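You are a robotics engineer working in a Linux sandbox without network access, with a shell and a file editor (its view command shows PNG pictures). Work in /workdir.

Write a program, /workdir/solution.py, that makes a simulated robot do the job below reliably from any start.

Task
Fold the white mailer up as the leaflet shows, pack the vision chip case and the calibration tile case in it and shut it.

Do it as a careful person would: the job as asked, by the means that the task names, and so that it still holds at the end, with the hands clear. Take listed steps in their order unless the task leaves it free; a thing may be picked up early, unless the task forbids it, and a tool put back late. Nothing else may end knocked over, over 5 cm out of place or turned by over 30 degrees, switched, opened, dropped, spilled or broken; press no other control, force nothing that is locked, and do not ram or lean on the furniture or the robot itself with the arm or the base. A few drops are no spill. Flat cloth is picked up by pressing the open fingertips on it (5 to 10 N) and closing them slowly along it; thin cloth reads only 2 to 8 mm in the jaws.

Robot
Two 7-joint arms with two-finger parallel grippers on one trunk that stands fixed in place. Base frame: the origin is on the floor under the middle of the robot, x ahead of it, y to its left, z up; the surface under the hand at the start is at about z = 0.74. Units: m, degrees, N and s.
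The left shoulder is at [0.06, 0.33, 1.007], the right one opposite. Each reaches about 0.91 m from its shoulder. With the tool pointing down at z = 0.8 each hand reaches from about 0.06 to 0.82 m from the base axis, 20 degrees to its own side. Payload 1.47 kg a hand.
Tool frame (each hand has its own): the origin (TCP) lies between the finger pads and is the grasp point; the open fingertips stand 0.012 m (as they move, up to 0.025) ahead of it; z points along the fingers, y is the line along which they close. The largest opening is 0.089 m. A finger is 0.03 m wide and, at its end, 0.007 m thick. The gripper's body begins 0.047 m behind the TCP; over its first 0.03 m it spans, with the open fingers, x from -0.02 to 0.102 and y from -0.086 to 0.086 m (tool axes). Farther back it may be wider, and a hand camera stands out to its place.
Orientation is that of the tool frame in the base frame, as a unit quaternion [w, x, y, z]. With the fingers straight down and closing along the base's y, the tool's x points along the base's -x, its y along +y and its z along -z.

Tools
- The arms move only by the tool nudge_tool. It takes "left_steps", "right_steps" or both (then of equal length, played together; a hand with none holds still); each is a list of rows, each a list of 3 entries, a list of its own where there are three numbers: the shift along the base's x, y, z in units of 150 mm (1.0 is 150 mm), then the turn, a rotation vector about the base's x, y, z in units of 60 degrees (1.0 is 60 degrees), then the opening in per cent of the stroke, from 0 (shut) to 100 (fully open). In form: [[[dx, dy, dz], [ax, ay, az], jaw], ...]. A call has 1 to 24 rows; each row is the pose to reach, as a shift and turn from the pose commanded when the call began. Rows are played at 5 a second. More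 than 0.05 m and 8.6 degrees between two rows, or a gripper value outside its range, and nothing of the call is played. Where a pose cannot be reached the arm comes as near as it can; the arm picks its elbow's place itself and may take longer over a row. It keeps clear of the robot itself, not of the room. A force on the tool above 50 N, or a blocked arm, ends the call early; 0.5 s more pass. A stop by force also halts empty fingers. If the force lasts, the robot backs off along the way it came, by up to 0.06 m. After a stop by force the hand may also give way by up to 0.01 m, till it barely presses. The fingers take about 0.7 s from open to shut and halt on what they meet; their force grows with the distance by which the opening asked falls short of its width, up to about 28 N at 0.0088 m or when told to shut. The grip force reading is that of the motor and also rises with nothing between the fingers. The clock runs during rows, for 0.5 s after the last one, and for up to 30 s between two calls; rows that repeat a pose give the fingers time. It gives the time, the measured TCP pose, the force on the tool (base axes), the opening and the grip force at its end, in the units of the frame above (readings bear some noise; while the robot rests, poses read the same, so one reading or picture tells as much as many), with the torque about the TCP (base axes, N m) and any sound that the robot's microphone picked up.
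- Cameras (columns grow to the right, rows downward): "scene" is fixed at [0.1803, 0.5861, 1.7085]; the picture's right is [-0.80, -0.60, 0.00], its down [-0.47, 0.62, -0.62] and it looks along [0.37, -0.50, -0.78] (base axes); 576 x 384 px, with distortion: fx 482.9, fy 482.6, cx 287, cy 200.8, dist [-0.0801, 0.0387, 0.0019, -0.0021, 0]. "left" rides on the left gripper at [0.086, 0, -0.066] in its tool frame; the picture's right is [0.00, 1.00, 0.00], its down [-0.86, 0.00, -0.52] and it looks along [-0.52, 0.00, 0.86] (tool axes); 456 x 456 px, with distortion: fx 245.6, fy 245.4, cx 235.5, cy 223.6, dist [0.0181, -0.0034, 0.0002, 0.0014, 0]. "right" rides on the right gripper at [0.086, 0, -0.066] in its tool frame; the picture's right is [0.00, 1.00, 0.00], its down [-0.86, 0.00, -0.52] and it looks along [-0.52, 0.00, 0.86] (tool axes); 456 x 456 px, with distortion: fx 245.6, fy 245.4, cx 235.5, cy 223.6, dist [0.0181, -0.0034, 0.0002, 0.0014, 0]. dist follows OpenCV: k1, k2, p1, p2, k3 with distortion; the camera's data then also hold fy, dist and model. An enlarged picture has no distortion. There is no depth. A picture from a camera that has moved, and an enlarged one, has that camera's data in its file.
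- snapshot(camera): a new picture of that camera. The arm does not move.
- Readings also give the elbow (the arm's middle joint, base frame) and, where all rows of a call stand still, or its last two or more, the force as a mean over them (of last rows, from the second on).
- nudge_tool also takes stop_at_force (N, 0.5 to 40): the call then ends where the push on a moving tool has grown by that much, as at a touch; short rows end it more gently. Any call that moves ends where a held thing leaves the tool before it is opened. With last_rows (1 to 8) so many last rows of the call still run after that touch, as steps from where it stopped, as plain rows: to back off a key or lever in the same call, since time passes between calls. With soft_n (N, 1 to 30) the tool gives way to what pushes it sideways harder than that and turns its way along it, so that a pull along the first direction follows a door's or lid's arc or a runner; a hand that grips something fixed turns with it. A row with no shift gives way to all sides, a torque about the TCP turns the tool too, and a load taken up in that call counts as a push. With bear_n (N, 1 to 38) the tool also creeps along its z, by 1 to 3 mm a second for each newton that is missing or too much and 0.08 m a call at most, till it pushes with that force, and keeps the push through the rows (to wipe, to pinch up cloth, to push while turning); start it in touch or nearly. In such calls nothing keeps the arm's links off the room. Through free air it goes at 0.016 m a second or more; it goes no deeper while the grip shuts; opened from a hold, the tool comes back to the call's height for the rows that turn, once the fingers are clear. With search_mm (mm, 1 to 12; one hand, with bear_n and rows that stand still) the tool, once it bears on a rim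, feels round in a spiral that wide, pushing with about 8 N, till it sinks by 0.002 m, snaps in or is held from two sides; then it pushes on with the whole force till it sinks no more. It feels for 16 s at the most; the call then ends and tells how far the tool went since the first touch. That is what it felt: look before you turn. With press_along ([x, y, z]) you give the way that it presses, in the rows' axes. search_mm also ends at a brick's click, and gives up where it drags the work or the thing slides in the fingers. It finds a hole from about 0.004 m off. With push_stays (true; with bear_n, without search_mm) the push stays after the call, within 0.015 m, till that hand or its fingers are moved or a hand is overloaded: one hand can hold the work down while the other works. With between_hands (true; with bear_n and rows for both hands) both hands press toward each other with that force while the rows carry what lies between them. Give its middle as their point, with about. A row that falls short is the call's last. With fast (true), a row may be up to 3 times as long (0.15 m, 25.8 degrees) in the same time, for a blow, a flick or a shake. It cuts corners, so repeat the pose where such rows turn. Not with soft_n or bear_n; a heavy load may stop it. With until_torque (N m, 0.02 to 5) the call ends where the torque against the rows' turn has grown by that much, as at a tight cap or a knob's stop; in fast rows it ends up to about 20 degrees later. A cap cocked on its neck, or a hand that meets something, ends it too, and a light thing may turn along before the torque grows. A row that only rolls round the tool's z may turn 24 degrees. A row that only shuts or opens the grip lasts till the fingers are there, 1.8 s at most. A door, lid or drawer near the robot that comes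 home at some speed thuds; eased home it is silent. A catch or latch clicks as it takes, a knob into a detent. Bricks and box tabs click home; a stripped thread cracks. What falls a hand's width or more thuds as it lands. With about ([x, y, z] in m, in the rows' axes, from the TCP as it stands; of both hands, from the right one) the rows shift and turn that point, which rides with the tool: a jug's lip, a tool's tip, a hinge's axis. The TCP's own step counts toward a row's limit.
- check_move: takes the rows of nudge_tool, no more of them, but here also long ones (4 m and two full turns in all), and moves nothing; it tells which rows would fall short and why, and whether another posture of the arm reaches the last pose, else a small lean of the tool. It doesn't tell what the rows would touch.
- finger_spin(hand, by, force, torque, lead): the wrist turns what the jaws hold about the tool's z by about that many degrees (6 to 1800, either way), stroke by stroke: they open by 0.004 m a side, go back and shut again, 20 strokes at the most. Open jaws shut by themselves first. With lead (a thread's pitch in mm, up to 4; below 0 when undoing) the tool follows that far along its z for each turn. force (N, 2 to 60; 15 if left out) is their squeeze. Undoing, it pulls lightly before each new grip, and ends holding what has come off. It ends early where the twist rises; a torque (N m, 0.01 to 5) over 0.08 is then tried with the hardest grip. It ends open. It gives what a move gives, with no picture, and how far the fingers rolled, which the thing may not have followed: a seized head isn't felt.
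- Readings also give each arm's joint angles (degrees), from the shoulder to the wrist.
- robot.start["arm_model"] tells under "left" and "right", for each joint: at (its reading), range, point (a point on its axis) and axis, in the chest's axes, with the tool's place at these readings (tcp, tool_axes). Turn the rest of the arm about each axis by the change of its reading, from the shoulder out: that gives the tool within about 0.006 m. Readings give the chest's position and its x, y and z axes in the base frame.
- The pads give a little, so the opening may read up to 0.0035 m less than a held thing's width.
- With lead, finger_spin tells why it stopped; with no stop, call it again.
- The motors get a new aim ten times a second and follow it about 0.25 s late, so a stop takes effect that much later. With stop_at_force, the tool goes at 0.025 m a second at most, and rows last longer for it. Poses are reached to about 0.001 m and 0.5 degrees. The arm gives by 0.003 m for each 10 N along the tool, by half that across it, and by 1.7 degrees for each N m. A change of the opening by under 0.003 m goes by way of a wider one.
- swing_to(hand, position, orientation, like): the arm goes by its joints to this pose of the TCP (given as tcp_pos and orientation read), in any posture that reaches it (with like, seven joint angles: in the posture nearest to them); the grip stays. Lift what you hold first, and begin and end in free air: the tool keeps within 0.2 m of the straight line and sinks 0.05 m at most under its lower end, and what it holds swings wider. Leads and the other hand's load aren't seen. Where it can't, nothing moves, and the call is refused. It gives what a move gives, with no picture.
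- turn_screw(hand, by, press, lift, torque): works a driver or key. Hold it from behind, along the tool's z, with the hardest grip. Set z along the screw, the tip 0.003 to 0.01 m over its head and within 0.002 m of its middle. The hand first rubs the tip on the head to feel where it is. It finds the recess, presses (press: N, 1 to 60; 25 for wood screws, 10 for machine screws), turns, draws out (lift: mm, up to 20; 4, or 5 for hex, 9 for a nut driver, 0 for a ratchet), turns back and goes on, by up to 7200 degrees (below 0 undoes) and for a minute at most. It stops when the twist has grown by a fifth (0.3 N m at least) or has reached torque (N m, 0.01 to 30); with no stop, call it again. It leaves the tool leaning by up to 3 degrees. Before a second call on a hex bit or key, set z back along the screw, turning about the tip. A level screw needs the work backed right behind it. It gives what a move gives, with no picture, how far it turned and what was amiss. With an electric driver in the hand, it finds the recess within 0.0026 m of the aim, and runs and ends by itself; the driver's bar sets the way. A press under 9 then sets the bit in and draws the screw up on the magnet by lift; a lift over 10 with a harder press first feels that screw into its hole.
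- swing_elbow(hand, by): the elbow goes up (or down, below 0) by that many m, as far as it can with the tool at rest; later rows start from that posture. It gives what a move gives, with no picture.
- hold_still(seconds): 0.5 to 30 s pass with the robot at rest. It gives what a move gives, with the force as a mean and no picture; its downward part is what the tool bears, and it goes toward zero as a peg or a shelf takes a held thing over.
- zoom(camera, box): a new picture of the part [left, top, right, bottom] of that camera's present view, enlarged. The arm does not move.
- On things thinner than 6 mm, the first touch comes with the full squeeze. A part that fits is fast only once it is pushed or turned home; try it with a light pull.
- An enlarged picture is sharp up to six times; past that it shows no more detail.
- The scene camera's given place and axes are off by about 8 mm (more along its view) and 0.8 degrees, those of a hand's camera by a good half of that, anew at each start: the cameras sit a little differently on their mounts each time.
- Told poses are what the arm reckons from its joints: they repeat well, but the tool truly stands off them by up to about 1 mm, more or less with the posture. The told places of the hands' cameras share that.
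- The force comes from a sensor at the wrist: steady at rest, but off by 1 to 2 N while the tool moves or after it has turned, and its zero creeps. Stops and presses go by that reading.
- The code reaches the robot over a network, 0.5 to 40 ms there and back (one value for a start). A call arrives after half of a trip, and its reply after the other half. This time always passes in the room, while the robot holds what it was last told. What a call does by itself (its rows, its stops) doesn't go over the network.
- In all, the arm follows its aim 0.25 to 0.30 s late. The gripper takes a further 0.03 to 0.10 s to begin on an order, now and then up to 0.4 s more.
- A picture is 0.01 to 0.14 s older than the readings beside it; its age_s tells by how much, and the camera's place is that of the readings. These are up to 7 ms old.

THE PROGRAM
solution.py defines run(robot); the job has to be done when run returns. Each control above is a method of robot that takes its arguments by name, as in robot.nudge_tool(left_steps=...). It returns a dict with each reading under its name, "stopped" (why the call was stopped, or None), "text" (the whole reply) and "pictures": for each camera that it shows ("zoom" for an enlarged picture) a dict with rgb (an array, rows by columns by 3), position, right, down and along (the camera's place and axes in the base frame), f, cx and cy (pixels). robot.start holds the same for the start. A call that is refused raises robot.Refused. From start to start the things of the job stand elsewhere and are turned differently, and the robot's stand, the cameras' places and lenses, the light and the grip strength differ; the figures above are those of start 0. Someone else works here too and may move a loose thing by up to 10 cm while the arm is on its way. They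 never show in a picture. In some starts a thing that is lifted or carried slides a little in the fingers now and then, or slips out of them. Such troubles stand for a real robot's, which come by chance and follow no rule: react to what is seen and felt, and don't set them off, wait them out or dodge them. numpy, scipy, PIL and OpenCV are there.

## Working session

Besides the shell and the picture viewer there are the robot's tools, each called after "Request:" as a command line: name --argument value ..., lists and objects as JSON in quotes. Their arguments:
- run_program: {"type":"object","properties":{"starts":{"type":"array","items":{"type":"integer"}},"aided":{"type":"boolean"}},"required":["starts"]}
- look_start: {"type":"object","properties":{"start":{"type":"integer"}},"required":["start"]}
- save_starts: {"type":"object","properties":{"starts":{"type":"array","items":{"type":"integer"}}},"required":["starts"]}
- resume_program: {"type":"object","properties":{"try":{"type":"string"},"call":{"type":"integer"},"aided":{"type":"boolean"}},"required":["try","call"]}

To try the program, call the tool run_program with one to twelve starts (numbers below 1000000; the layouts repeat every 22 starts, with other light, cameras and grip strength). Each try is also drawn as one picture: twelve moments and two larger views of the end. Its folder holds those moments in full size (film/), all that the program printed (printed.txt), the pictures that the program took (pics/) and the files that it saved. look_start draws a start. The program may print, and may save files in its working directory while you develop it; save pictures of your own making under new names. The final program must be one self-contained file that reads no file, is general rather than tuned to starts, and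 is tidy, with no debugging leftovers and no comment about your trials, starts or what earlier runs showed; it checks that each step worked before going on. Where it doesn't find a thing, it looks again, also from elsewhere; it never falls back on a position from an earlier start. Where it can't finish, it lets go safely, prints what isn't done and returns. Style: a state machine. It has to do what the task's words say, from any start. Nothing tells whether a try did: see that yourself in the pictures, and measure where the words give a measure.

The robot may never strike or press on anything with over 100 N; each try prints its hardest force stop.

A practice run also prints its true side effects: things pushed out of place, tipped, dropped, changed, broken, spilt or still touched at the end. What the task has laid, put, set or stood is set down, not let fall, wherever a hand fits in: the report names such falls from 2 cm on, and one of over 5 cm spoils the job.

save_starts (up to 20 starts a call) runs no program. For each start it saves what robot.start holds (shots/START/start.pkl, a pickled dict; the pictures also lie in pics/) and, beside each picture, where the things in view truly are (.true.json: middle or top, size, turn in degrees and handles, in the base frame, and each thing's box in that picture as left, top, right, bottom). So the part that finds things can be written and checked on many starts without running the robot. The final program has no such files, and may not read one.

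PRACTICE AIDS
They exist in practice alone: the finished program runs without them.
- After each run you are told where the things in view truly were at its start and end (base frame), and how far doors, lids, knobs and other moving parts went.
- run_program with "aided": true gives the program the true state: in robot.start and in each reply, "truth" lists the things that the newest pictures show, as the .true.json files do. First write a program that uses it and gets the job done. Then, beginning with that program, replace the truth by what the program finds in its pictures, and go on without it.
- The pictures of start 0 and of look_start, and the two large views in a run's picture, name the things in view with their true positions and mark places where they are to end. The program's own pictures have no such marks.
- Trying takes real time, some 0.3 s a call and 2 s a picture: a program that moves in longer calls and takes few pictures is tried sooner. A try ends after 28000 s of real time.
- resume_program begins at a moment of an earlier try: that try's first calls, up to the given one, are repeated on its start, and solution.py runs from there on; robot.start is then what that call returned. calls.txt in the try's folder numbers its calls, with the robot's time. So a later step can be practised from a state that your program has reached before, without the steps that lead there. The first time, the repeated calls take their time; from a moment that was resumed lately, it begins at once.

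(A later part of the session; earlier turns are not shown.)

```bash
cd /workdir/dev; cat p2_fold.py
```

```text
# ---------------------------------------------------------------- folding

def on_panel(angle, along, off=CARD / 2):
    """(outward, up) from a crease to a point on the outside of a panel that is raised by an angle."""
    return vec(along * cos(angle) + off * sin(angle), along * sin(angle) - off * cos(angle))


def under_edge(angle, length, depth, tilt):
    """The same for the end of a tilted pad that reaches in under the panel's edge by a depth."""
    return on_panel(angle, length) - on_panel(max(angle, 90 - tilt), depth, 0)


def lifted(pose, by):
    return pose._replace(p=pose.p + vec(0, 0, by))


def backed(pose, by):
    return pose._replace(p=pose.p - by * pose.R[:, 2])


def sweep(first, last, step):
    return np.linspace(first, last, int(np.ceil(abs(last - first) / step)) + 1)


def ramp(value, *pairs):
    return float(np.interp(value, *zip(*pairs)))


class Folder:
    """The hand movements that fold the mailer, which lies in self.box."""

    SET_TIME = 6.0

    def __init__(self, arms):
        self.arms = arms
        self.box = None
        self.way_out = {}

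    def ready(self):
        """Brings the hands to the middle, where they have room to turn, and the elbows up."""
        arms = self.arms
        spots = {side: vec(500, -side * 260, 1050) for side in HAND}
        twists = {side: lean_and_twist(side, arms.aim[side])[2] for side in HAND}
        arms.move({side: [Pose(spots[side], down(heading_of(spots[side] - SHOULDER[side]) + twists[side]), 0)]
                   for side in HAND})
        for side in HAND:
            arms.swing(side, Pose(spots[side], down(-side * 90), 0))

    def aside(self, side, camera=0.0):
        return self.box.pose(side, (215, -10, 130), ry(20) @ down(camera))

    def press(self, side, pose, force=24.0):
        """Lowers a hand from just above something until it presses straight down on it with this force."""
        arms = self.arms
        arms.go(side, lifted(pose, 4))
        free, felt, aim = arms.force(side), np.zeros(3), pose.p
        for _ in range(14):
            step = (felt - vec(0, 0, force)) * GIVE * 0.7
            aim = aim + np.clip(step, -3, 3)
            arms.go(side, pose._replace(p=aim))
            felt = arms.force(side) - free; log('   press', aim - pose.p, felt)
            if felt[2] > 0.8 * force and np.hypot(*felt[:2]) < 0.2 * force:
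                return
            if felt[2] < 2 and pose.p[2] - aim[2] > 12:
                break
        if felt[2] < 0.6 * force:
            raise Trouble("the pressing hand got no hold")

    def back_wall(self, overhang, begun=0.0):
        """Levers the blank up by its overhanging front to get a finger under the lid, then swings that over."""
        arms, box = self.arms, self.box
        holder = box.pose(LEFT, (10, -27, CARD + 3), rx(45) @ down(180))
        lever = box.pose(LEFT, (30, -97, CARD - 0.5), rx(12) @ down(180))

        def lifter(angle, x=68.0, jaw=48.0):
            R = rz(ramp(angle, (25, 0), (75, 70), (110, 80))) @ ry(ramp(angle, (25, 62), (80, 15), (130, 0))) \
                @ rx(ramp(angle, (8, 10), (30, 22), (85, 22), (125, 38))) @ down(90)
            below = ramp(angle, (8, 11), (30, 15), (80, 2))
            out, up = on_panel(angle, ramp(angle, (25, 200), (80, 186)), below)
            return box.pose(RIGHT, (x - ramp(angle, (25, 0), (80, 6)), 59 + out, CARD / 2 + up), R, jaw, 1)

        first = max(8, begun)
        arms.move({LEFT: [self.aside(LEFT), lifted(lever, 80), lifted(lever, 6)],
                   RIGHT: [self.aside(RIGHT), lifted(lifter(first, 96), 80), lifter(first, 96)]})
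        if begun < 8:
            arms.go(LEFT, lifted(lever, -2 - (overhang - 8) * sin(15)), step=3); show('seesaw')
        arms.go(RIGHT, lifter(first), step=8); show('under')
        arms.go(LEFT, lifted(lever, 6), step=4)
        arms.go(LEFT, lifted(lever, 16), lifted(holder, 16))
        self.press(LEFT, holder, 33); show('hold')
        arms.go(RIGHT, *[lifter(a) for a in sweep(first + 6, 137, 6)]); show(137)
        arms.wait(self.SET_TIME)
        arms.go(RIGHT, *[lifter(a, jaw=56) for a in sweep(137, 70, 10)], lifted(lifter(70, jaw=56), 70)); show('rest')
        self.way_out = {LEFT: [lifted(holder, 34), box.pose(LEFT, (150, -80, 90), down(100)), self.aside(LEFT)],
                        RIGHT: [box.pose(RIGHT, (200, 100, 270), down(170), 34),
                                box.pose(RIGHT, (230, -30, 230), down(60)), self.aside(RIGHT)]}

    def front_wall(self, begun):
        """Hooks a finger under the overhanging front wall and lays it far enough over to stay upright."""
        arms, box = self.arms, self.box
        holder = box.pose(LEFT, (36, 12, CARD + 5), ry(20) @ down())

        def lifter(angle, length=60.0):
            tilt = ramp(angle, (20, 38), (90, 22))
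            out, up = under_edge(angle, length, 12, tilt)
            return box.pose(RIGHT, (65, -59 - out, CARD / 2 + up), rx(tilt) @ down(180), 34, -1)

        self.way_out[LEFT] = [lifted(holder, 15), box.pose(LEFT, (36, 0, 100), ry(20) @ down()), self.aside(LEFT)]
        turning = [self.aside(RIGHT, camera) for camera in (0, 90, 180)]
        arms.go(RIGHT, *turning, box.pose(RIGHT, (180, -130, 120), rx(20) @ down(180), 34))
        arms.move({LEFT: self.way_out[LEFT][::-1], RIGHT: [lifted(lifter(begun, 76), 40)]})
        self.press(LEFT, holder, 28); show('hold')
        arms.go(RIGHT, lifter(begun - 2, 76), lifter(begun - 2), step=12); show('edge')
        arms.go(RIGHT, *[lifter(a) for a in sweep(begun + 6, 140, 6)]); show(140)
        arms.go(RIGHT, *[lifter(a) for a in sweep(141, 161, 0.9)]); show(162)
        arms.wait(self.SET_TIME)
        arms.go(RIGHT, *[lifter(a) for a in sweep(150, 80, 15)], lifted(lifter(80), 40)); show('rest')
        arms.go(RIGHT, *turning[::-1])

    def ear(self, side, end):
        """Folds in the front (end = -1) or back (+1) ear of one side."""
        arms, box = self.arms, self.box
        first, wall = (-30, 60) if end < 0 else (0, 62)

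        def pusher(angle, gap=0.0):
            out, inward = on_panel(angle, ramp(angle, (0, 45), (90, 38)), ramp(angle, (0, 14), (90, 13)) + gap)
            R = rz(-end * ramp(angle, (0, -10), (30, -5), (140, 35))) @ ry(40) @ down()
            return box.pose(side, (100 + out, end * (wall - inward), ramp(angle, (0, 16), (90, 23))), R)

        arms.go(side, backed(pusher(first, 14), 80), pusher(first, 14))
        arms.go(side, *[pusher(a) for a in sweep(first, 30, 15)]); show('ear30')
        arms.go(side, *[pusher(a) for a in sweep(45, 155, 15)]); show('ear')
        arms.wait(3.0)
        arms.go(side, *[pusher(a) for a in sweep(135, 75, 20)], backed(pusher(70), 70), self.aside(side)); show('rest')

    def side_wall(self, side):
        """Raises a side wall and rolls its inner wall over the ears until its tabs are home."""
        arms, box = self.arms, self.box

        def hand(x, z, jaw=0.0, tilt=0.0):
            return box.pose(side, (x, -8, z), ry(tilt) @ rx(4) @ down(270), jaw, 1)

        def lifter(angle, gap=0.0):
            out, up = on_panel(angle, 126)
            return hand(103.2 + out + 18 + gap, up - 22)

        def roller(angle):
            """One finger rolls the inner wall over by this angle while the other keeps the outer wall up.

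            The tabs have to slide over the floor, so the last of the way leads a little upward.
            """
            along, off = ramp(angle, (25, 35), (80, 44), (120, 47)), ramp(angle, (0, 19), (25, 10), (90, 1.5))
            up, inward = on_panel(min(90, 0.7 * angle), 6.6, 0) + on_panel(angle, along, off)
            up, tilt = max(up, -41.7), ramp(angle, (25, 0), (75, 12), (95, 12), (150, -10))
            jaw = (inward + CARD / 2) * cos(tilt) + up * sin(tilt) + ramp(angle, (110, 8), (160, 2), (180, 0))
            return hand(103.2 - inward, 62.7 + up, max(jaw, 0), tilt)

        over = [box.pose(side, (170, -25, 150), down(camera)) for camera in (20, 140, 260)]
        arms.go(side, *over, lifted(lifter(40, 4), 70), lifter(40, 4))
        arms.go(side, *[lifter(a) for a in sweep(46, 90, 8)]); show(90)
        arms.go(side, *[roller(a) for a in sweep(8, 102, 6)]); show('flat')
        for angle in sweep(112, 180, 10):
            arms.go(side, roller(angle)); show(round(angle))
        for _ in range(4):
            arms.go(side, roller(180)._replace(jaw=0)); show('squeeze')
            arms.go(side, hand(100, 24), hand(100, 24)); show('upright')
            if arms.measured(side).jaw < 12:
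                break
        arms.go(side, hand(88, 24, 24), hand(88, 76, 24), hand(98, 76)); show('open')
        self.press(side, hand(98, 66)); show('home')
        arms.go(side, hand(98, 100), *over[::-1], self.aside(side)); show('rest')

    def on_lid(self, lean, x, along, inward=0.0):
        """A point by the open lid, which stands in line with the back wall at this angle."""
        out, up = on_panel(lean, 61 + along, -inward)
        return vec(x, 59 + out, CARD / 2 + up)

    def tuck(self, side, begun=0.0):
        """Creases the tuck flap no further than needed: its spring will keep the lid shut."""
        arms, box = self.arms, self.box

        def on_flap(angle, jaw=0.0):
            along, inward = on_panel(angle, 32, 0)
            return box.pose(side, self.on_lid(87, 66, 115 + along, inward), rx(angle - 3) @ ry(74) @ down(), jaw)

        self.pinch(side, lambda jaw: on_flap(begun, 1.3 * jaw), "tuck flap")
        arms.go(side, *[on_flap(a) for a in sweep(begun, 122, 8)]); show(120)
        arms.go(side, *[on_flap(a) for a in sweep(114, 60, 8)], on_flap(60, 30), backed(on_flap(60, 30), 120), self.aside(side)); show('rest')

    def wing(self, side):
        """Pushes a wing round with the back of a finger and then squeezes it toward the lid."""
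        arms, box = self.arms, self.box

        def pusher(angle, lean=None):
            lean = lean or ramp(angle, (60, 95), (110, 86))
            out, inward = on_panel(angle, 40, ramp(angle, (0, 12), (100, 1.5)))
            jaw = ramp(angle, (100, 60), (130, inward + 1.5))
            return box.pose(side, self.on_lid(lean, 92 + out + ramp(angle, (0, 0), (60, 6.5)), 46, inward),
                            rx(lean - 90) @ ry(80) @ down(180), jaw, -1)

        arms.go(side, self.aside(side), self.aside(side, 180))
        arms.swing(side, lifted(backed(pusher(0, 76), 80), 20)); show('swung')
        arms.go(side, backed(pusher(0, 76), 40), pusher(0, 76))
        arms.go(side, *[pusher(a) for a in sweep(0, 45, 15)]); show(45)
        arms.go(side, *[pusher(a) for a in sweep(60, 90, 15)]); show(90)
        arms.go(side, *[pusher(a) for a in sweep(100, 158, 10)]); show('wing')
        arms.wait(self.SET_TIME)
        arms.go(side, *[pusher(a) for a in sweep(145, 75, 15)], backed(pusher(75), 90)); show('rest')
        arms.swing(side, self.aside(side, 180))
        arms.go(side, self.aside(side))

    def on_top(self, side, lid, along, jaw=0.0):
        """The rear fingertip on the outside of the lid, when that is turned down by an angle."""
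        out, up = on_panel(90 + lid, along, 0)
        return self.box.pose(side, (-45, 62 + out, 62.5 + up), down(180), jaw, 1)

    def lead_in(self, side, begun):
        """Takes the lid and its tuck flap between the open fingers and leads the flap in behind the front wall."""
        arms, box = self.arms, self.box

        def on_tuck(lid, tuck, gap=0.0):
            tilt, beyond = ramp(lid, (0, -4), (76, 14)), ramp(lid, (0, 36), (76, 28))
            jaw = (beyond * sin(tuck) + CARD + gap) / cos(lid - tilt)
            out, up = on_panel(90 + lid, 115, 0) + on_panel(90 + lid + tuck, beyond)
            return box.pose(side, (-45, 62 + out, 62.5 + up), rx(tilt) @ down(180), min(jaw, STROKE), -1)

        start = on_tuck(begun - 5, 45, 30)
        arms.go(side, box.pose(side, (215, 10, 200), down(90)), box.pose(side, (180, 30, 260), down(180), start.jaw),
                lifted(start, 40), start); show('over')
        arms.go(side, *[on_tuck(begun - 3, a, ramp(a, (70, 25), (100, 4))) for a in sweep(55, 100, 10)]); show('bent')
        arms.go(side, *[on_tuck(a, ramp(a, (24, 104), (50, 121), (66, 121), (76, 112))) for a in sweep(begun, 76, 3.5)]); show('in')
        arms.go(side, *[self.on_top(side, a, 54, 86) for a in sweep(80, 92, 3)]); show('90')
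        arms.wait(self.SET_TIME)
        arms.go(side, self.on_top(side, 82, 54, 86), self.on_top(side, 86, 100)); show('off')

    def press_lid(self, side):
        """Holds the lid down until its crease has set."""
        arms = self.arms
        self.press(side, self.on_top(side, 89, 100), 12); show('down')
        arms.wait(self.SET_TIME); show('set')
        off = self.on_top(side, 83, 100)
        arms.go(side, off, lifted(off, 60), self.aside(side, 180), self.aside(side)); show('rest')

    def start_side_wall(self, side):
        """Tips the mailer up to get a finger under a side wall, and creases that so that it stays half up."""
        arms, box = self.arms, self.box

        def lifter(angle, along=118.0):
            out, up = on_panel(angle, along, 11)
            return box.pose(side, (103.2 + out, ramp(angle, (20, -32), (80, -20)), max(up, 13)), ry(40) @ down())

        arms.move({-side: [self.on_front(-side), self.on_front(-side, tip=11), self.on_front(-side, tip=22)],
                   side: [self.aside(side), lifted(lifter(0, 155), 50), lifter(0, 155)]}, step=20); show('tipped')
        arms.go(side, lifter(0)); show('under')
        arms.go(-side, self.on_front(-side, tip=11), self.on_front(-side), lifted(self.on_front(-side), -6), step=10); show('down')
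        arms.go(side, *[lifter(a, ramp(a, (15, 118), (60, 104))) for a in sweep(15, 90, 10)]); show('up')
        arms.wait(3.0)
        arms.go(side, *[lifter(a, 104) for a in sweep(80, 40, 15)], lifter(38, 150), lifted(lifter(38, 150), 60), self.aside(side)); show('rest')

    def let_go(self, *sides):
        """Takes holding hands off the mailer."""
        paths = {side: self.way_out.pop(side) for side in sides or HAND if side in self.way_out}
        if paths:
            self.arms.move(paths)

    def hold_lid(self, side, lean):
        """Takes the open lid by its root and holds it, and with it the back wall, upright."""
        arms, box = self.arms, self.box

        def on_root(angle, jaw=0.0):
            return box.pose(side, self.on_lid(angle, 73, 18), rx(angle - 90) @ ry(85) @ down(180), jaw)

        turning = [self.aside(side, camera) for camera in (0, 90, 180)]
        arms.go(side, *turning)
        self.pinch(side, lambda jaw: on_root(lean, jaw), "lid")
        self.way_out[side] = [on_root(93), on_root(84, 50), backed(on_root(84, 50), 80)] + turning[::-1]
        arms.go(side, *[on_root(a) for a in sweep(lean, 93, 5)], lifted(on_root(93), -5)); show('hold')

    def on_front(self, side, jaw=0.0, tip=0.0):
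        """A pinch on the front wall, which may tip the mailer up about its back edge."""
        point = vec(0, 59, 0) + rx(-tip) @ vec(38, -118, 32)
        return self.box.pose(side, point, rx(-0.8 * tip) @ ry(17) @ down(), jaw)

    def hold_front(self, side, goal):
        """Takes the mailer by its front wall, slides it to a goal and holds it down."""
        self.pinch(side, lambda jaw: self.on_front(side, jaw), "front wall")
        self.box = goal
        self.way_out[side] = [self.on_front(side), self.on_front(side, 30), backed(self.on_front(side, 30), 75), self.aside(side)]
        self.arms.move({side: [self.on_front(side), lifted(self.on_front(side), -6)], -side: [self.aside(-side)]}, step=10); show('hold')

    def back_up(self, side):
        """Sets a hand behind the back wall, so that the mailer cannot slide away."""
        behind = self.box.pose(side, (52, 77, 50), rz(5) @ ry(65) @ down(90))
        near = behind._replace(p=behind.p + 12 * self.box.R[:, 1])
        self.way_out[side] = [near, backed(near, 80), self.aside(side, 90), self.aside(side)]
        self.arms.swing(side, backed(near, 170))
        self.arms.go(side, near, behind); show('hold')

    def pinch(self, side, pose, what):
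        """Leads the open fingers over a panel, feeling their way, and shuts them on it."""
        arms = self.arms
        arms.go(side, backed(pose(46), 78), backed(pose(46), 36))
        if arms.go(side, pose(46), touch=8):
            raise Trouble(f"the fingers met something on their way to the {what}")
        arms.go(side, pose(0), pose(0), pose(0)); show('pinch')
        if not 1.2 < arms.measured(side).jaw < 8:
            raise Trouble(f"the {what} is not between the fingers")

    def retreat(self):
        """Gets both hands clear from wherever a step has left them, the one that holds the mailer last."""
        arms = self.arms
        self.way_out = {}
        loose = {side: arms.measured(side)._replace(jaw=min(STROKE, arms.measured(side).jaw + 14)) for side in HAND}
        low = [side for side in HAND if loose[side].p[2] < TABLE_Z + 270]
        low.sort(key=lambda side: side not in arms.last_moved)
        for side in low:
            arms.go(side, loose[side], loose[side], backed(loose[side], 80), step=15)
        for side in low:
            arms.go(side, arms.aim[side]._replace(p=vec(500, arms.aim[side].p[1] - side * 60, TABLE_Z + 300)))
        self.ready()
```

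```bash
cd /workdir/dev; cat p3_slide.py p4_pack.py p5_job.py
```

```text
# ---------------------------------------------------------------- sliding the flat blank

REACH = 705.0  # from the shoulder, with the tool upright
# Opposite places on the blank's rim where two pairs of shut fingertips have it fast between them.
SIDE_HOLD = [(169, 68), (-169, -68)]
HOLDS = [SIDE_HOLD, [(103, 242), (-169, -68)], [(40, 294.5), (50, -125.5)], [(40, 294.5), (-50, -125.5)]]


def reach_of(side, point):
    return np.hypot(*(point - SHOULDER[side])[:2])


def frames_between(start, end, count=12):
    """The blank's places on the way from one to another, as it turns about its middle."""
    frames = []
    for share in np.linspace(0, 1, count):
        yaw = start.yaw + share * wrap(end.yaw - start.yaw)
        middle = (1 - share) * start.world(MIDDLE) + share * end.world(MIDDLE)
        frames.append(Frame(*(middle - rz(yaw) @ MIDDLE)[:2], yaw))
    return frames


def plan_stroke(start, goal, edge, pairs):
    """A hold for the two hands and the stroke with it that brings the blank nearest to its goal."""
    def possible(hold, frame):
        left, right = frame.world(np.pad(hold, ((0, 0), (0, 1))))
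        return (all(4 < x - edge < FREE_DEPTH - 70 for x in (left[0], right[0])) and left[1] - right[1] > 220
                and max(reach_of(LEFT, left), reach_of(RIGHT, right)) < REACH)

    ends = [goal]
    for yaw in sweep(start.yaw + wrap(goal.yaw - start.yaw), start.yaw, 4):
        for depth, across in itertools.product((150, 130, 170, 110, 190), (0, -50, 50)):
            ends.append(Frame(*(vec(edge + depth, goal.y + across, 0) - rz(yaw) @ MIDDLE)[:2], yaw))
    holds = [vec(*pair[::order]) * (side, 1) for pair in pairs for side in HAND for order in (1, -1)]
    for end, hold in itertools.product(ends, [hold for hold in holds if possible(hold, start)]):
        if possible(hold, end) and all(possible(hold, frame) for frame in frames_between(start, end)):
            return dict(zip(HAND, hold)), frames_between(start, end)
    return None


def slide_blank(arms, hold, frames, cameras_outward):
    """Sets the fingertips on the table at opposite places of the blank and takes it along between them."""
    midway = frames[len(frames) // 2]

    def finger(side, frame, out=(0, 0), z=-1.4):
        bearing = heading_of(midway.world((*hold[side], 0)) - SHOULDER[side])
        heading = 180 * round(wrap((-side * 90 if cameras_outward else bearing) - midway.yaw) / 180)
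        return frame.pose(RIGHT, (*(hold[side] + np.sign(hold[side]) * out), z), down(heading))

    start, end = frames[0], frames[-1]
    arms.move({side: [finger(side, start, (12, 12), z) for z in (90, 24)] for side in HAND})
    arms.move({side: [finger(side, start, (12, 12))] for side in HAND}, touch=12, step=1.5)
    if max(arms.tip(side)[2] for side in HAND) > TABLE_Z + CARD / 2:
        raise Trouble("a finger came down on something")
    show('landed')
    arms.move({side: [finger(side, start, (0, 12)), finger(side, start)] for side in HAND}, step=6); show('in')
    arms.move({side: [finger(side, frame) for frame in frames[1:]] for side in HAND}, step=12); show('there')
    arms.move({side: [finger(side, end, (4, 4), z) for z in (-1, 10, 90)] for side in HAND})


def drag(arms, side, point, R, shift):
    """Lays the shut fingertips on a thing and draws it over what it lies on."""
    pose = tip_pose(point + (0, 0, 2), R)
    arms.turn(side, down(heading_of(R[:, 0])), 0)
    arms.go(side, lifted(backed(pose, 80), 40), lifted(pose, 15))
    if arms.go(side, lifted(pose, -6), touch=2, step=1.5):
        pressing = lifted(arms.measured(side), -2)._replace(jaw=0); show('on')
        pose = pressing._replace(p=pressing.p + shift)
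        arms.go(side, pressing, pose, step=8); show('drawn')
    arms.go(side, lifted(pose, 30), lifted(backed(pose, 40), 90))


def draw_near(arms, side, point, shift):
    """Drags a thing with the hand stretched out as far as it takes."""
    too_far = max(0.0, reach_of(side, point) - REACH)
    R = rz(heading_of(point - SHOULDER[side])) @ ry(-min(3 + too_far / 4.2, 45)) @ down(side * 90)
    drag(arms, side, point, R, shift)


# ---------------------------------------------------------------- the cases

class Packer:
    """Picks up and sets down the cases, each with the hand on its own side."""

    GRIP_Z = 5.5

    def __init__(self, arms, eyes):
        self.arms, self.eyes = arms, eyes
        self.held = None

    def around(self, case, frame, jaw=STROKE):
        heading = case.side * 70 + wrap(frame.yaw - case.side * 70, 180)
        return tip_pose(frame.origin + (0, 0, self.GRIP_Z), down(heading), jaw)

    def pick(self, case, frame):
        arms, side, width = self.arms, case.side, case.size[1]
        for _ in range(6):
            too_far = reach_of(side, frame.origin) - REACH
            if too_far > 0:
                draw_near(arms, side, frame.origin + (12, 0, case.size[2]), (-max(too_far + 52, 70), 0, 0))
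            else:
                pose = self.around(case, frame)
                arms.turn(side, pose.R, pose.jaw)
                arms.go(side, lifted(pose, 90), lifted(pose, 20))
                blocked = arms.go(side, pose, touch=5, step=2.5)
                now = None if blocked else find_case(self.eyes.state, self.eyes.view(side), case); show_case(case, now)
                if now and now.near(frame, 15, 15, period=180):
                    grip = self.around(case, now, width)._replace(jaw=0)
                    arms.go(side, self.around(case, now), grip, grip, grip); show('grip')
                    if abs(arms.measured(side).jaw - width) < 5:
                        self.held = case
                        return
                opened = arms.aim[side]._replace(jaw=STROKE)
                arms.go(side, opened, lifted(opened, 90))
            frame = self.eyes.case(case)
        raise Trouble(f"the {case.name} could not be picked up")

    def set_down(self, depth):
        """Lowers the held case until it stands, and lets go of it."""
        arms, case = self.arms, self.held
        self.held = None
        if arms.measured(case.side).jaw > case.size[2] / 2:
            end = lifted(arms.aim[case.side], -depth)
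            if not arms.go(case.side, lifted(end, 12), touch=4, carrying=True):
                arms.go(case.side, end, touch=4, step=2, carrying=True); show('down')
            opened = arms.measured(case.side)._replace(jaw=case.size[1] + 7)
            arms.go(case.side, opened, opened, opened, lifted(opened, 20), lifted(opened, 95)); show('off')

    def put_aside(self, case, frame, spot):
        self.pick(case, frame)
        low = lifted(self.arms.aim[case.side], 9)
        self.arms.go(case.side, low, low._replace(p=vec(*spot, low.p[2])), step=25, carrying=True)
        self.set_down(13)

    def pack(self, case, frame, box):
        arms, side = self.arms, case.side

        def carried(x, y, height):
            return box.pose(side, (x, y, self.GRIP_Z + height), down(270), case.size[1])._replace(jaw=0)

        self.pick(case, frame)
        x, y, _ = box.local(arms.aim[side].p)
        low, beside = lifted(arms.aim[side], 12), carried(275, -15, 12)
        arms.go(side, low, low._replace(p=carried(max(275, abs(x)), y, 12).p), low._replace(p=beside.p), beside,
                carried(215, -2, 12), carried(195, -2, 78), carried(35, -2, 78), carried(35, 3, 72), carrying=True); show('over')
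        self.set_down(74)
        arms.go(side, *[box.pose(side, (215, -30, 130), down(camera)) for camera in (260, 130, 0)])

    def shift(self, case, frame, box, x, y):
        """Drags a case that lies in or by the mailer, where the open fingers have no room, to a place."""
        goal = box.world((case.side * x, y, 0))
        drag(self.arms, case.side, frame.origin + (0, 0, case.size[2]), down(-case.side * 90), goal - frame.origin)


# ---------------------------------------------------------------- the job

FOLDING_Y, SHUTTING_Y = 20.0, 150.0  # the lid is worked on farther left, where the right forearm has room
SHUT = {"lid": 90, "tuck": 88, "front": 89}
Stage = namedtuple("Stage", "name act done creases")


class Job:
    """A state machine: it stays in a stage until a look at the result shows that the stage is done."""

    TRIES = 3

    def __init__(self, robot):
        self.troubles = (Trouble, robot.Refused)
        self.arms = Arms(robot)
        self.eyes = Eyes(self.arms)
        self.folder = Folder(self.arms)
        self.packer = Packer(self.arms, self.eyes)
        self.has_room = False
        self.lost = False
        self.latched = set()

    def stages(self):
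        def folding(name, act, least, **loose):
            creases = {**loose, **{crease: likely for crease, (likely, _) in least.items()}}
            return Stage(name, act, lambda: all(self.angle(crease) > low for crease, (_, low) in least.items()), creases)

        def ears(side):
            return folding(f"fold the {HAND[side]} ears in", lambda: self.fold_ears(side),
                           {f"{HAND[side]} {end} ear": (86, 45) for end in ("front", "back")}, back=72, front=90)

        def wall_up(side):
            return folding(f"raise the {HAND[side]} side wall", lambda: self.raise_side_wall(side),
                           {f"{HAND[side]} outer": (48, 36)}, back=78)

        def wall_in(side):
            return Stage(f"roll the {HAND[side]} inner wall in", lambda: self.roll_side_wall(side),
                         lambda: side in self.latched and self.angle(f"{HAND[side]} outer") > 75,
                         {"back": 84, f"{HAND[side]} outer": 90})

        def wing(side):
            return folding(f"fold the {HAND[side]} lid wing", lambda: self.fold_wing(side),
                           {f"{HAND[side]} wing": (90, 80)}, back=88, lid=0)

        def packing(case):
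            return Stage(f"pack the {case.name}", lambda: self.pack(case), lambda: self.is_packed(case), {"back": 84})

        return [
            Stage("find the mailer", self.survey, lambda: bool(self.eyes.state), {}),
            Stage("move the cases out of the way", self.make_room, lambda: self.has_room, {}),
            folding("raise the back wall", self.raise_back_wall, {"back": (72, 58)}),
            folding("raise the front wall", self.raise_front_wall, {"front": (90, 78)}, back=72),
            ears(LEFT), ears(RIGHT), wall_up(RIGHT), wall_in(RIGHT), wall_up(LEFT), wall_in(LEFT),
            *map(packing, CASES),
            folding("fold the tuck flap", self.fold_tuck, {"tuck": (59, 35)}, back=86),
            wing(LEFT), wing(RIGHT),
            Stage("shut the lid", self.shut, self.is_shut, SHUT),
        ]

    def run(self):
        stages, tries = self.stages(), 0
        while stages and tries < self.TRIES:
            stage = stages[0]; log('==', stage.name, *[np.round(self.arms.reply[h + '_joint angles'][2]) for h in HAND.values()])
            if not self.lost and not self.attempt(self.unwind, stage.act):
                self.attempt(self.back_off)
            if self.attempt(lambda: self.check(stage)):
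                stages, tries = stages[1:], 0
            else:
                tries += 1
        self.attempt(lambda: self.arms.move({side: [lookout(side, 500, 330)] for side in HAND}))
        if stages:
            print("Not done: " + "; ".join(stage.name for stage in stages) + ".")
        else:
            print("The mailer is folded, packed and shut.")

    def attempt(self, *actions):
        try:
            for action in actions:
                action()
            self.folder.let_go()
        except self.troubles as trouble:
            print(f"Trouble: {trouble}"); log('TROUBLE', trouble)
            return False
        return True

    def unwind(self):
        if self.arms.wound_up():
            self.folder.ready()

    def check(self, stage):
        if stage.creases:
            self.look(stage.creases)
        if not stage.done():
            raise Trouble(f"still to do: {stage.name}")

    def back_off(self):
        if self.packer.held:
            self.packer.set_down(100)
        self.folder.retreat()

    def angle(self, crease):
        return self.eyes.state.get(crease, 0.0)

    def look(self, creases):
        """Measures the mailer from above, with the other hand and from its new place if need be."""
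        arms, eyes, folder = self.arms, self.eyes, self.folder
        for side in (LEFT, RIGHT, LEFT):
            box = folder.box
            eyes.state.update(x=box.x, y=box.y, yaw=box.yaw)
            x, y, _ = box.world(MIDDLE)
            above = Frame(min(x, 620), y, -90).pose(side, (0, -86, 285), rx(22) @ down(90))
            before = arms.aim[side]
            found = eyes.mailer([eyes.view(side, above)], creases)
            folder.box = frame_of(eyes.state)
            self.lost = not (found and folder.box.near(box, 40, 25))
            if not self.lost:
                return arms.go(side, before)
            arms.move({hand: [lookout(hand)] for hand in HAND})
        raise Trouble("the mailer is not to be seen")

    def place(self, y):
        """Where the mailer is worked on once its front wall is up."""
        return Frame(max(self.eyes.state["edge"] + 88, 490), y, -90)

    def hold(self, side, y):
        self.arms.move({hand: [self.folder.aside(hand)] for hand in HAND})
        self.folder.hold_front(side, self.place(y))

    def survey(self):
        self.folder.ready()
        self.eyes.survey()
        self.folder.box = frame_of(self.eyes.state); show_fit(None, self.eyes.state, None, ['edge'])

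    def make_room(self):
        edge = self.eyes.state["edge"]
        for case in CASES:
            out = -case.side
            needed = min(max(out * self.folder.box.world(MIDDLE)[1] + 295, out * FOLDING_Y + 335), 420)
            frame = self.eyes.case(case); show_case(case, frame)
            if out * frame.y < needed:
                self.packer.put_aside(case, frame, (min(edge + 200, 620), out * (needed + 20)))
                if out * self.eyes.case(case).y < needed:
                    raise Trouble(f"the {case.name} is still in the way")
        self.has_room = True

    def lay_out(self, creases):
        """Brings the blank to the table's edge, with its front wall jutting out toward the robot."""
        edge = self.eyes.state["edge"]
        goal, floor = Frame(edge + 75, FOLDING_Y, -90), (0, -10, CARD)
        flat = self.angle("back") < 8
        for _ in range(8):
            box = self.folder.box
            if box.near(goal, 30, 3) and abs(box.x - goal.x) < 6:
                return
            stroke = plan_stroke(box, goal, edge, HOLDS if flat else [SIDE_HOLD])
            if stroke:
                slide_blank(self.arms, *stroke, cameras_outward=not flat)
                self.folder.box = stroke[1][-1]
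            elif box.x > edge + 20:
                draw_near(self.arms, LEFT if box.y > 0 else RIGHT, box.world(floor), goal.origin - box.origin)
            else:
                break
            self.arms.move({side: [lookout(side, 520, 300, 200)] for side in HAND})
            self.look(creases)
        raise Trouble("the blank does not come to lie at the table's edge")

    def raise_back_wall(self):
        self.lay_out({})
        self.folder.back_wall(120 - (self.folder.box.x - self.eyes.state["edge"]), self.angle("back"))

    def raise_front_wall(self):
        self.lay_out({"back": 72})
        self.folder.front_wall(self.angle("front"))
        self.folder.let_go()
        self.look({"back": 72, "front": 90})
        self.hold(RIGHT, FOLDING_Y)

    def fold_ears(self, side):
        self.hold(-side, FOLDING_Y)
        for end in (-1, 1):
            self.folder.ear(side, end)

    def raise_side_wall(self, side):
        self.hold(-side, FOLDING_Y)
        self.folder.start_side_wall(side)

    def roll_side_wall(self, side):
        if self.latched:
            self.hold(-side, FOLDING_Y)
        else:
            self.folder.hold_lid(-side, self.angle("back"))
        self.arms.heard = ""
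        self.eyes.state.update({"front": 90, f"{HAND[side]} top": 87, f"{HAND[side]} inner": 93})
        self.folder.side_wall(side)
        if "click" in self.arms.heard:
            self.latched.add(side)

    def is_packed(self, case):
        """Whether the latest look shows the case on the mailer's floor, clear of where the lid's flaps go."""
        frame = find_case(self.eyes.state, self.eyes.latest, case); show_case(case, frame)
        if not frame:
            return False
        x, y, _ = self.folder.box.local(case_corners(frame, case.size)).T
        return case.side * x.mean() > 22 and abs(x).max() < 87 and -51 < y.min() and y.max() < 62

    def pack(self, case):
        box, eyes, packer = self.folder.box, self.eyes, self.packer
        frame = find_case(eyes.state, eyes.latest, case)
        if frame and all(abs(box.local(frame.origin)) < (100, 60, 1)):
            packer.shift(case, frame, box, 35, 3)
        else:
            frame = eyes.case(case); show_case(case, frame)
            x, y, _ = box.local(frame.origin)
            if abs(x) < 230:
                packer.shift(case, frame, box, 280, y)
                frame = eyes.case(case)
            packer.pack(case, frame, box)
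        self.arms.go(case.side, self.folder.aside(case.side))

    def fold_tuck(self):
        self.hold(RIGHT, SHUTTING_Y)
        self.folder.tuck(LEFT, self.angle("tuck"))

    def fold_wing(self, side):
        self.hold(-side, SHUTTING_Y)
        self.folder.wing(side)

    def shut(self):
        self.folder.back_up(RIGHT)
        begun = self.angle("lid")
        self.eyes.state.update(tuck=88, back=89)
        if begun < 65:
            self.folder.lead_in(LEFT, begun)
        else:
            on_lid = self.folder.on_top(LEFT, begun - 5, 100)
            self.arms.go(LEFT, self.folder.aside(LEFT, 180), lifted(on_lid, 40), on_lid)
        self.folder.press_lid(LEFT)

    def is_shut(self):
        """Whether the lid lies flat on the walls, as a low look from the side shows it."""
        eyes, folder = self.eyes, self.folder
        above, beside = eyes.latest, folder.box.pose(RIGHT, (170, -62, 210), ry(44) @ down())
        found = eyes.mailer([above, eyes.view(RIGHT, beside)], SHUT)
        self.arms.go(RIGHT, folder.aside(RIGHT))
        return found and self.angle("lid") > 85


def run(robot):
    Job(robot).run()
```

```bash
cd /workdir; ls runs/046_start23 | head -50; cat runs/046_start23/printed.txt; grep -n "" runs/046_start23/log.txt | grep -v "press" | sed -n 30,140p | cut -c1-230
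```

```text
calls.txt
case02.pkl
case03.pkl
case04.pkl
case05.pkl
case17.pkl
case18.pkl
case20.pkl
case21.pkl
case22.pkl
case24.pkl
case26.pkl
film
film.png
log.txt
look06.pkl
look07.pkl
look08.pkl
look09.pkl
look10.pkl
look11.pkl
look12.pkl
look13.pkl
look14.pkl
look15.pkl
look16.pkl
look19.pkl
look23.pkl
look25.pkl
look27.pkl
look28.pkl
look29.pkl
look30.pkl
look31.pkl
pics
printed.txt
solution.py
Trouble: a move was stopped in row 6 (right hand): the arm was blocked; the commanded pose is now the measured one
Trouble: still to do: fold the right ears in
Trouble: still to do: pack the calibration tile case
Trouble: the calibration tile case is not to be seen
The mailer is folded, packed and shut.
35:rest 171.0 l[-10 -27 6] F[-1.2 -2.8 29.6] r[50 103 258]w56 F[0.1 -0.6 -0.1] @444,20,-90 back=74 lid=1
36: look7 182.4 [441.6 21.6 -89.7] err [-0.4 -0.4 0.3] mis0.001 back=76/74
37:== raise the front wall -26.0 15.0
38: j right [-25 -38 98 162 8 2 -20] [-0.086, -0.203, 1.2339]
39: j right [-25 -38 98 162 8 2 -20] [-0.086, -0.203, 1.2339]
40: j right [-25 -38 98 162 8 2 -20] [-0.086, -0.203, 1.2339]
42: j right [-25 -38 98 162 8 2 -20] [-0.086, -0.203, 1.2339]
44: j right [-25 -38 98 162 8 2 -20] [-0.086, -0.203, 1.2339]
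46: j right [-25 -38 98 162 8 2 -20] [-0.086, -0.203, 1.2339]
48: j right [-25 -38 98 162 8 2 -20] [-0.086, -0.203, 1.2339]
50:hold 196.4 l[-36 12 7] F[-4.4 -3.4 24.9] r[66 -115 41]w34 F[-0.2 -0.3 -0.7] @442,22,-90 
51: j right [-44 -41 114 160 6 -7 -16] [-0.0569, -0.1509, 1.214]
52:edge 198.1 l[-36 12 7] F[-4.5 -3.7 25.3] r[67 -98 -1]w34 F[-0.4 -0.3 -0.7] @442,22,-90 
53: j right [-76 -19 120 144 2 11 -44] [0.0738, -0.2019, 1.2751]
54:140 203.4 l[-36 12 8] F[-2.2 0.5 21.9] r[63 -13 42]w34 F[-0.7 -2.7 3.7] @445,21,-88 back=72 front=132
55: j right [-83 -21 127 143 4 9 -47] [0.0861, -0.1921, 1.2691]
56:162 208.8 l[-36 10 8] F[-3.4 1.4 21.3] r[63 -9 29]w35 F[1.1 -9.6 9.5] @447,21,-88 front=147 lfe=-28 rfe=-28
57: j right [-83 -21 128 143 4 9 -47] [0.0857, -0.1909, 1.2691]
58:rest 217.2 l[-36 12 8] F[-3.3 2 21.3] r[62 -62 95]w34 F[-0.1 -0.2 -0.6] @447,21,-87 front=87 lfe=-13 rfe=-13
59: look8 226.3 [445.8 21.5 -87.4] err [-0.2 -0.5 -0.4] mis0.003 back=73/72 front=89/87
60:pinch 235.9 l[-216 -8 130] F[-2.5 1.2 -0.5] r[37 -59 32]w3 F[-0.2 0 0] @445,21,-87 front=90
61:hold 237.9 l[-214 -10 130] F[-2.1 1.2 -0.3] r[38 -58 31]w3 F[1.6 -3.3 13.3] @491,21,-90 back=71
62: look9 244.1 [490.2 20.3 -89.7] err [-0.8 -0.7 0.3] mis0.004 back=72/71 front=89/87
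63:== fold the left ears in -27.0 30.0
64:pinch 253.5 l[-215 -11 130] F[-2.1 0.2 -0.4] r[39 -59 32]w3 F[-0.1 0.2 0] @490,21,-90 
65:hold 254.5 l[-214 -10 130] F[-2.2 1.1 -0.5] r[39 -59 32]w3 F[2.5 -2.6 12.4] @490,21,-90 
66:ear30 257.7 l[-143 -53 18] F[-3.8 -0.5 -0.7] r[37 -59 31]w3 F[0.8 -0.9 9.1] @492,21,-90 lfe=25
67:ear 260.0 l[-70 -33 23] F[-2.1 1 1.5] r[38 -58 31]w3 F[0.1 -0.4 8.2] @491,21,-90 lfe=159
68:rest 265.9 l[-214 -12 129] F[-2.2 0.5 0.2] r[38 -59 31]w3 F[0.7 -0.6 9.7] @491,21,-90 lfe=90
69:ear30 268.9 l[-142 55 18] F[-4.3 2 -0.7] r[37 -59 30]w3 F[0.7 -0.9 8.7] @490,21,-89 back=78 lbe=31
70:ear 271.2 l[-71 32 22] F[-6.1 1.8 -2.3] r[37 -59 30]w3 F[-1.5 0.9 6.9] @492,20,-90 back=69 lbe=145
71:rest 277.2 l[-214 -11 130] F[-2.2 0.9 -0.6] r[38 -59 30]w3 F[1.5 -1 9.5] @491,21,-90 lbe=82
72: look10 283.5 [488.1 19.7 -89.8] err [0.1 -0.3 0.2] mis0.003 back=68/67 front=90/87 lfe=88/90 lbe=84/82
73:== fold the right ears in -44.0 33.0
74:pinch 293.9 l[-38 -59 32]w3 F[0.3 0.1 0.1] r[215 -9 130] F[-0.2 0 -0.1] @488,20,-90 back=67
75:hold 294.8 l[-38 -59 31]w3 F[-2.2 -3.8 11.9] r[215 -11 130] F[-0.2 0.3 -0.3] @491,20,-90 
76:ear30 298.1 l[-38 -59 31]w3 F[-0 -1.4 10.3] r[143 -56 18] F[-0 -0.5 0] @493,20,-89 rfe=22
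77:ear 300.4 l[-37 -59 31]w3 F[-1.4 -1.3 10.6] r[71 -34 24] F[-0.2 1 -0.1] @492,20,-90 rfe=162
78:rest 306.2 l[-37 -59 31]w3 F[-0.2 -0.7 8.6] r[216 -12 130] F[-0.2 0.5 0.1] @492,20,-90 rfe=92
79: ! 308.6 [the right forearm leant on something, up to 21 N, stopped in row 6 (right hand): the arm was blocked; the commanded pose is now the measured one]
80:TROUBLE a move was stopped in row 6 (right hand): the arm was blocked; the commanded pose is now the measured one
81: j right [-19 26 16 101 33 68 60] [0.2279, -0.371, 1.249]
82: j right [-19 26 16 101 33 68 60] [0.2279, -0.371, 1.249]
83: look11 324.1 [491.7 18.4 -90] err [-0.3 -0.6 0] mis0.001 back=68/67 front=90/88 rfe=88/92 rbe=-1/0
84:TROUBLE still to do: fold the right ears in
85:== fold the right ears in 2.0 2.0
86:pinch 334.6 l[-38 -59 32]w3 F[0.1 -0.1 -0.4] r[216 -10 130] F[-0.2 -0.1 0] @492,19,-90 
87:hold 335.5 l[-37 -59 31]w3 F[-0.7 -2.7 11.4] r[215 -11 130] F[0 0.2 -0.5] @491,20,-90 
88:ear30 338.9 l[-37 -59 31]w3 F[-0.2 -1.4 11.5] r[144 -51 19] F[0.2 0.5 -0.1] @491,20,-90 
89:ear 341.2 l[-37 -59 31]w3 F[-0 -1.1 9.2] r[71 -33 23] F[0.2 1 0.7] @491,20,-90 rfe=160
90:rest 347.2 l[-37 -59 31]w3 F[0.2 -1.3 10.2] r[215 -11 130] F[0 0.4 -0.4] @491,20,-90 rfe=94
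91:ear30 350.2 l[-37 -60 31]w3 F[-1 -1.5 9] r[142 54 19] F[-0.2 1.4 -0.6] @491,19,-91 back=80 rbe=31
92: j right [23 22 8 128 114 15 44] [0.2019, -0.2619, 1.2601]
93:ear 352.5 l[-37 -59 31]w3 F[-0.3 -0.2 7.9] r[71 32 23] F[1.1 0.4 0.1] @492,20,-90 back=69 rbe=145
94: j right [23 22 8 128 114 15 44] [0.2019, -0.2619, 1.2601]
95:rest 358.5 l[-37 -59 30]w3 F[-0.1 -0.4 8.4] r[215 -12 130] F[0.1 0.2 -0.5] @492,20,-90 rbe=82
96: look12 364.8 [489.7 20.2 -90.2] err [-0.3 -0.8 -0.2] mis0.001 back=69/68 front=91/88 rfe=92/94 rbe=83/82
97:== raise the right side wall -1.0 -4.0
98:pinch 375.1 l[-37 -59 32]w3 F[0.4 -0 0] r[215 -11 130] F[0.3 0.2 -0.4] @490,21,-90 
99:hold 376.1 l[-38 -59 32]w3 F[-2.3 -2.8 10.9] r[215 -11 130] F[-0.1 0.2 -0.1] @491,20,-90 back=68
100:tipped 378.5 l[-37 -46 74]w3 F[0.5 -0.2 0.7] r[260 -40 13] F[0.1 0.4 0.2] @498,21,-90 tilt22 front=86
101:under 379.4 l[-37 -46 74]w3 F[-0.5 0.3 0.7] r[223 -40 13] F[1.4 0.3 -0.3] @498,21,-90 tilt22 ro=3
102:down 381.3 l[-37 -60 31]w3 F[-0.9 -1.8 10.2] r[222 -33 13] F[1 0.2 -0.2] @491,20,-90 back=66 front=90 ri=6 ro=12 rt=7
103:up 383.7 l[-37 -60 31]w3 F[-0.5 -1.8 10.3] r[114 -21 105] F[0.8 0.2 0.3] @491,20,-90 rbe=88 ro=86
104:rest 389.9 l[-38 -59 31]w3 F[0.7 -1.7 8.6] r[214 -11 130] F[0.5 0.2 0.2] @491,19,-90 rbe=82 ri=1 ro=45 rt=1
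105: look13 396.1 [490.1 18.7 -90.2] err [-0.9 -0.3 -0.2] mis0.001 back=67/66 ro=48/45
106:== roll the right inner wall in -3.0 -1.0
107:pinch 408.4 l[-77 90 74]w3 F[-0.2 0.2 -0.7] r[211 -5 130] F[0.1 0.3 0.4] @489,16,-91 front=88?
108:hold 410.5 l[-76 60 81]w3 F[-1.4 -0.7 8.8] r[210 -7 130] F[0.2 0.3 0] @487,15,-90 back=89 lid=5
109:90 416.9 l[-76 60 81]w3 F[-0.2 0.1 8.1] r[119 -6 104] F[1.9 1.8 -0.4] @487,15,-90 rbe=89 ri=4 ro=86 rt=4
110:flat 420.9 l[-77 58 81]w3 F[-0.1 0.5 6.5] r[78 -3 52]w59 F[0.8 1.7 0.4] @487,15,-91 ri=10 ro=90 rt=89
111:112 422.1 l[-76 59 81]w3 F[-0.6 0.4 7.2] r[78 -5 46]w58 F[1.1 1.5 0.9] @487,15,-90 rt=98
112:122 423.4 l[-76 59 81]w3 F[0.3 -0.1 8.1] r[80 -5 40]w55 F[1.5 1.5 1.6] @487,15,-90 ri=19
113:131 424.6 l[-76 59 81]w3 F[0.2 -0.1 8.3] r[82 -6 35]w51 F[0.6 0.6 1.7] @487,15,-90 ri=28
114:141 425.8 l[-77 59 81]w3 F[0.5 0.2 8.3] r[84 -6 31]w50 F[1 2 1.5] @487,14,-90 rfe=92 ri=36
115:151 426.6 l[-77 59 81]w3 F[0.4 0.1 8.5] r[88 -5 27]w42 F[2.1 1.6 3.7] @487,14,-90 ri=45
116: ! 427.8 [stopped in row 1 (right hand): the held thing left the tool; the commanded pose is now the measured one]
117:161 429.1 l[-76 59 80]w3 F[1.9 -0.4 8.7] r[93 -5 25]w35 F[3.1 1.1 2.8] @488,14,-90 rfe=91 ri=55
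118:170 429.9 l[-77 59 81]w3 F[1.7 -0 7.9] r[95 -5 25]w30 F[2.5 1 4.5] @488,14,-90 ri=67 rt=93
119:180 430.8 l[-76 59 80]w3 F[1.1 -0.2 8.6] r[99 -6 27]w20 F[1.5 -0 5.8] @489,15,-90 rbe=92 rfe=92 ri=98 rt=73
120:squeeze 432.0 l[-77 59 80]w3 F[-0.2 -0.5 9.2] r[102 -5 26]w14 F[7.2 -1.3 8.6] @489,15,-90 rbe=90 rfe=90 ri=107
121:upright 433.7 l[-77 59 80]w3 F[-0.7 -0.1 9] r[100 -6 25]w10 F[4.5 1.7 4.6] @489,16,-90 
122:open 436.6 l[-77 59 80]w3 F[-1.6 -0.7 9.2] r[96 -6 76] F[1.6 1.6 -0.4] @489,16,-90 ri=100 rt=79
123: ! 438.0 [heard: click, click]
129:home 440.9 l[-76 59 80]w3 F[0 0.7 8.4] r[95 -6 64] F[2.4 -2 19] @489,16,-90 ri=86 rt=94
130:rest 445.6 l[-76 59 80]w3 F[-0.2 0 9.3] r[213 -8 130] F[0 0.1 -0.1] @489,16,-90 
131: look14 454.5 [491.9 16.9 -90.9] err [-1.1 -1.1 0.1] mis0.001 back=90/89 ro=89/90
132:== raise the left side wall -6.0 -5.0
133:pinch 464.4 l[-215 -11 130] F[2.4 -1.8 4.6] r[39 -59 32]w3 F[-0 0.6 0.5] @494,17,-91 lid=0
134:hold 465.3 l[-216 -11 130] F[2.8 -1.4 4.1] r[38 -59 31]w3 F[2.5 -2.5 9.5] @492,20,-90 front=90
135:tipped 467.6 l[-259 -41 12] F[1 -1.2 4.4] r[39 -47 74]w3 F[-0.3 0.5 -0.2] @500,20,-90 tilt18 
136:under 468.5 l[-222 -42 13] F[1.5 -1.4 4.7] r[39 -47 74]w3 F[0.6 0.5 -0.1] @500,20,-90 tilt18 lo=3
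137:down 470.4 l[-221 -33 13] F[0.6 -1.1 4.7] r[39 -60 32]w3 F[2.4 -2.4 11.5] @492,21,-90 li=6 lo=13 lt=7
138:up 473.5 l[-114 -23 103] F[0.8 -1.4 5] r[40 -58 31]w3 F[0.9 -0.9 9.1] @492,21,-91 lbe=89 lo=86
139:rest 479.9 l[-215 -11 129] F[3.3 -1.8 4.5] r[39 -59 31]w3 F[0.4 -0.4 8.5] @492,21,-90 li=1 lt=1
140: look15 486.2 [491.9 20.5 -90.1] err [0.9 -0.5 -0.1] mis0.003 back=89/88 lo=48/46
141:== roll the left inner wall in -2.0 -7.0
142:pinch 496.9 l[-215 -10 129] F[2.7 -1.8 4.4] r[39 -59 32]w3 F[-0 -0.2 -0.1] @493,21,-90 lbe=85? lo=46?
143:hold 497.8 l[-215 -11 130] F[3.1 -1.4 4.5] r[39 -59 32]w3 F[2.1 -3.1 9.7] @492,20,-90 
144: j left [16 4 -4 140 -1 32 -167] [0.1331, 0.3128, 1.295]
145:90 504.3 l[-122 -10 104] F[-0.6 0.7 1] r[39 -59 31]w3 F[0.3 -0.5 7.5] @492,21,-90 lbe=89 li=4 lo=85 lt=4
146: j left [26 12 0 134 14 27 -165] [0.158, 0.281, 1.2841]
147:flat 508.2 l[-81 -12 52]w59 F[0.3 0 1.9] r[39 -59 31]w3 F[1.1 -0.6 7.7] @493,20,-91 li=11 lo=90 lt=88
148:112 509.5 l[-81 -12 46]w58 F[0.6 -0.2 1.4] r[40 -59 31]w3 F[1.1 -0.4 7.3] @493,21,-91 lt=98
149:122 510.2 l[-83 -12 40]w55 F[-0.6 -0.7 3] r[40 -59 31]w3 F[1 -0.4 7.3] @493,21,-91 li=21
150:131 510.9 l[-85 -10 35]w52 F[0.6 -0.2 2.9] r[39 -59 31]w3 F[0.9 -0.2 7] @493,21,-90 li=30
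151:141 512.1 l[-89 -10 30]w47 F[1.1 0.1 2.4] r[39 -59 31]w3 F[0.2 -0 7.2] @493,21,-90 li=40
152:151 513.4 l[-92 -10 26]w42 F[1.5 -0.5 1.7] r[39 -59 31]w3 F[-0.9 0 7.1] @493,21,-90 li=50
153:161 514.1 l[-95 -10 24]w34 F[0.9 0.6 3.3] r[38 -59 31]w3 F[-0.8 -0.2 7.1] @493,21,-90 li=56
154:170 515.4 l[-96 -10 24]w28 F[3.1 -0.1 3.6] r[39 -59 31]w3 F[-1.2 0.2 6.3] @493,22,-90 li=72 lt=91
155:180 516.7 l[-100 -9 25]w20 F[1.7 -0.3 6.4] r[39 -59 31]w3 F[-1.6 0.4 5.3] @493,22,-90 li=102 lt=71
```

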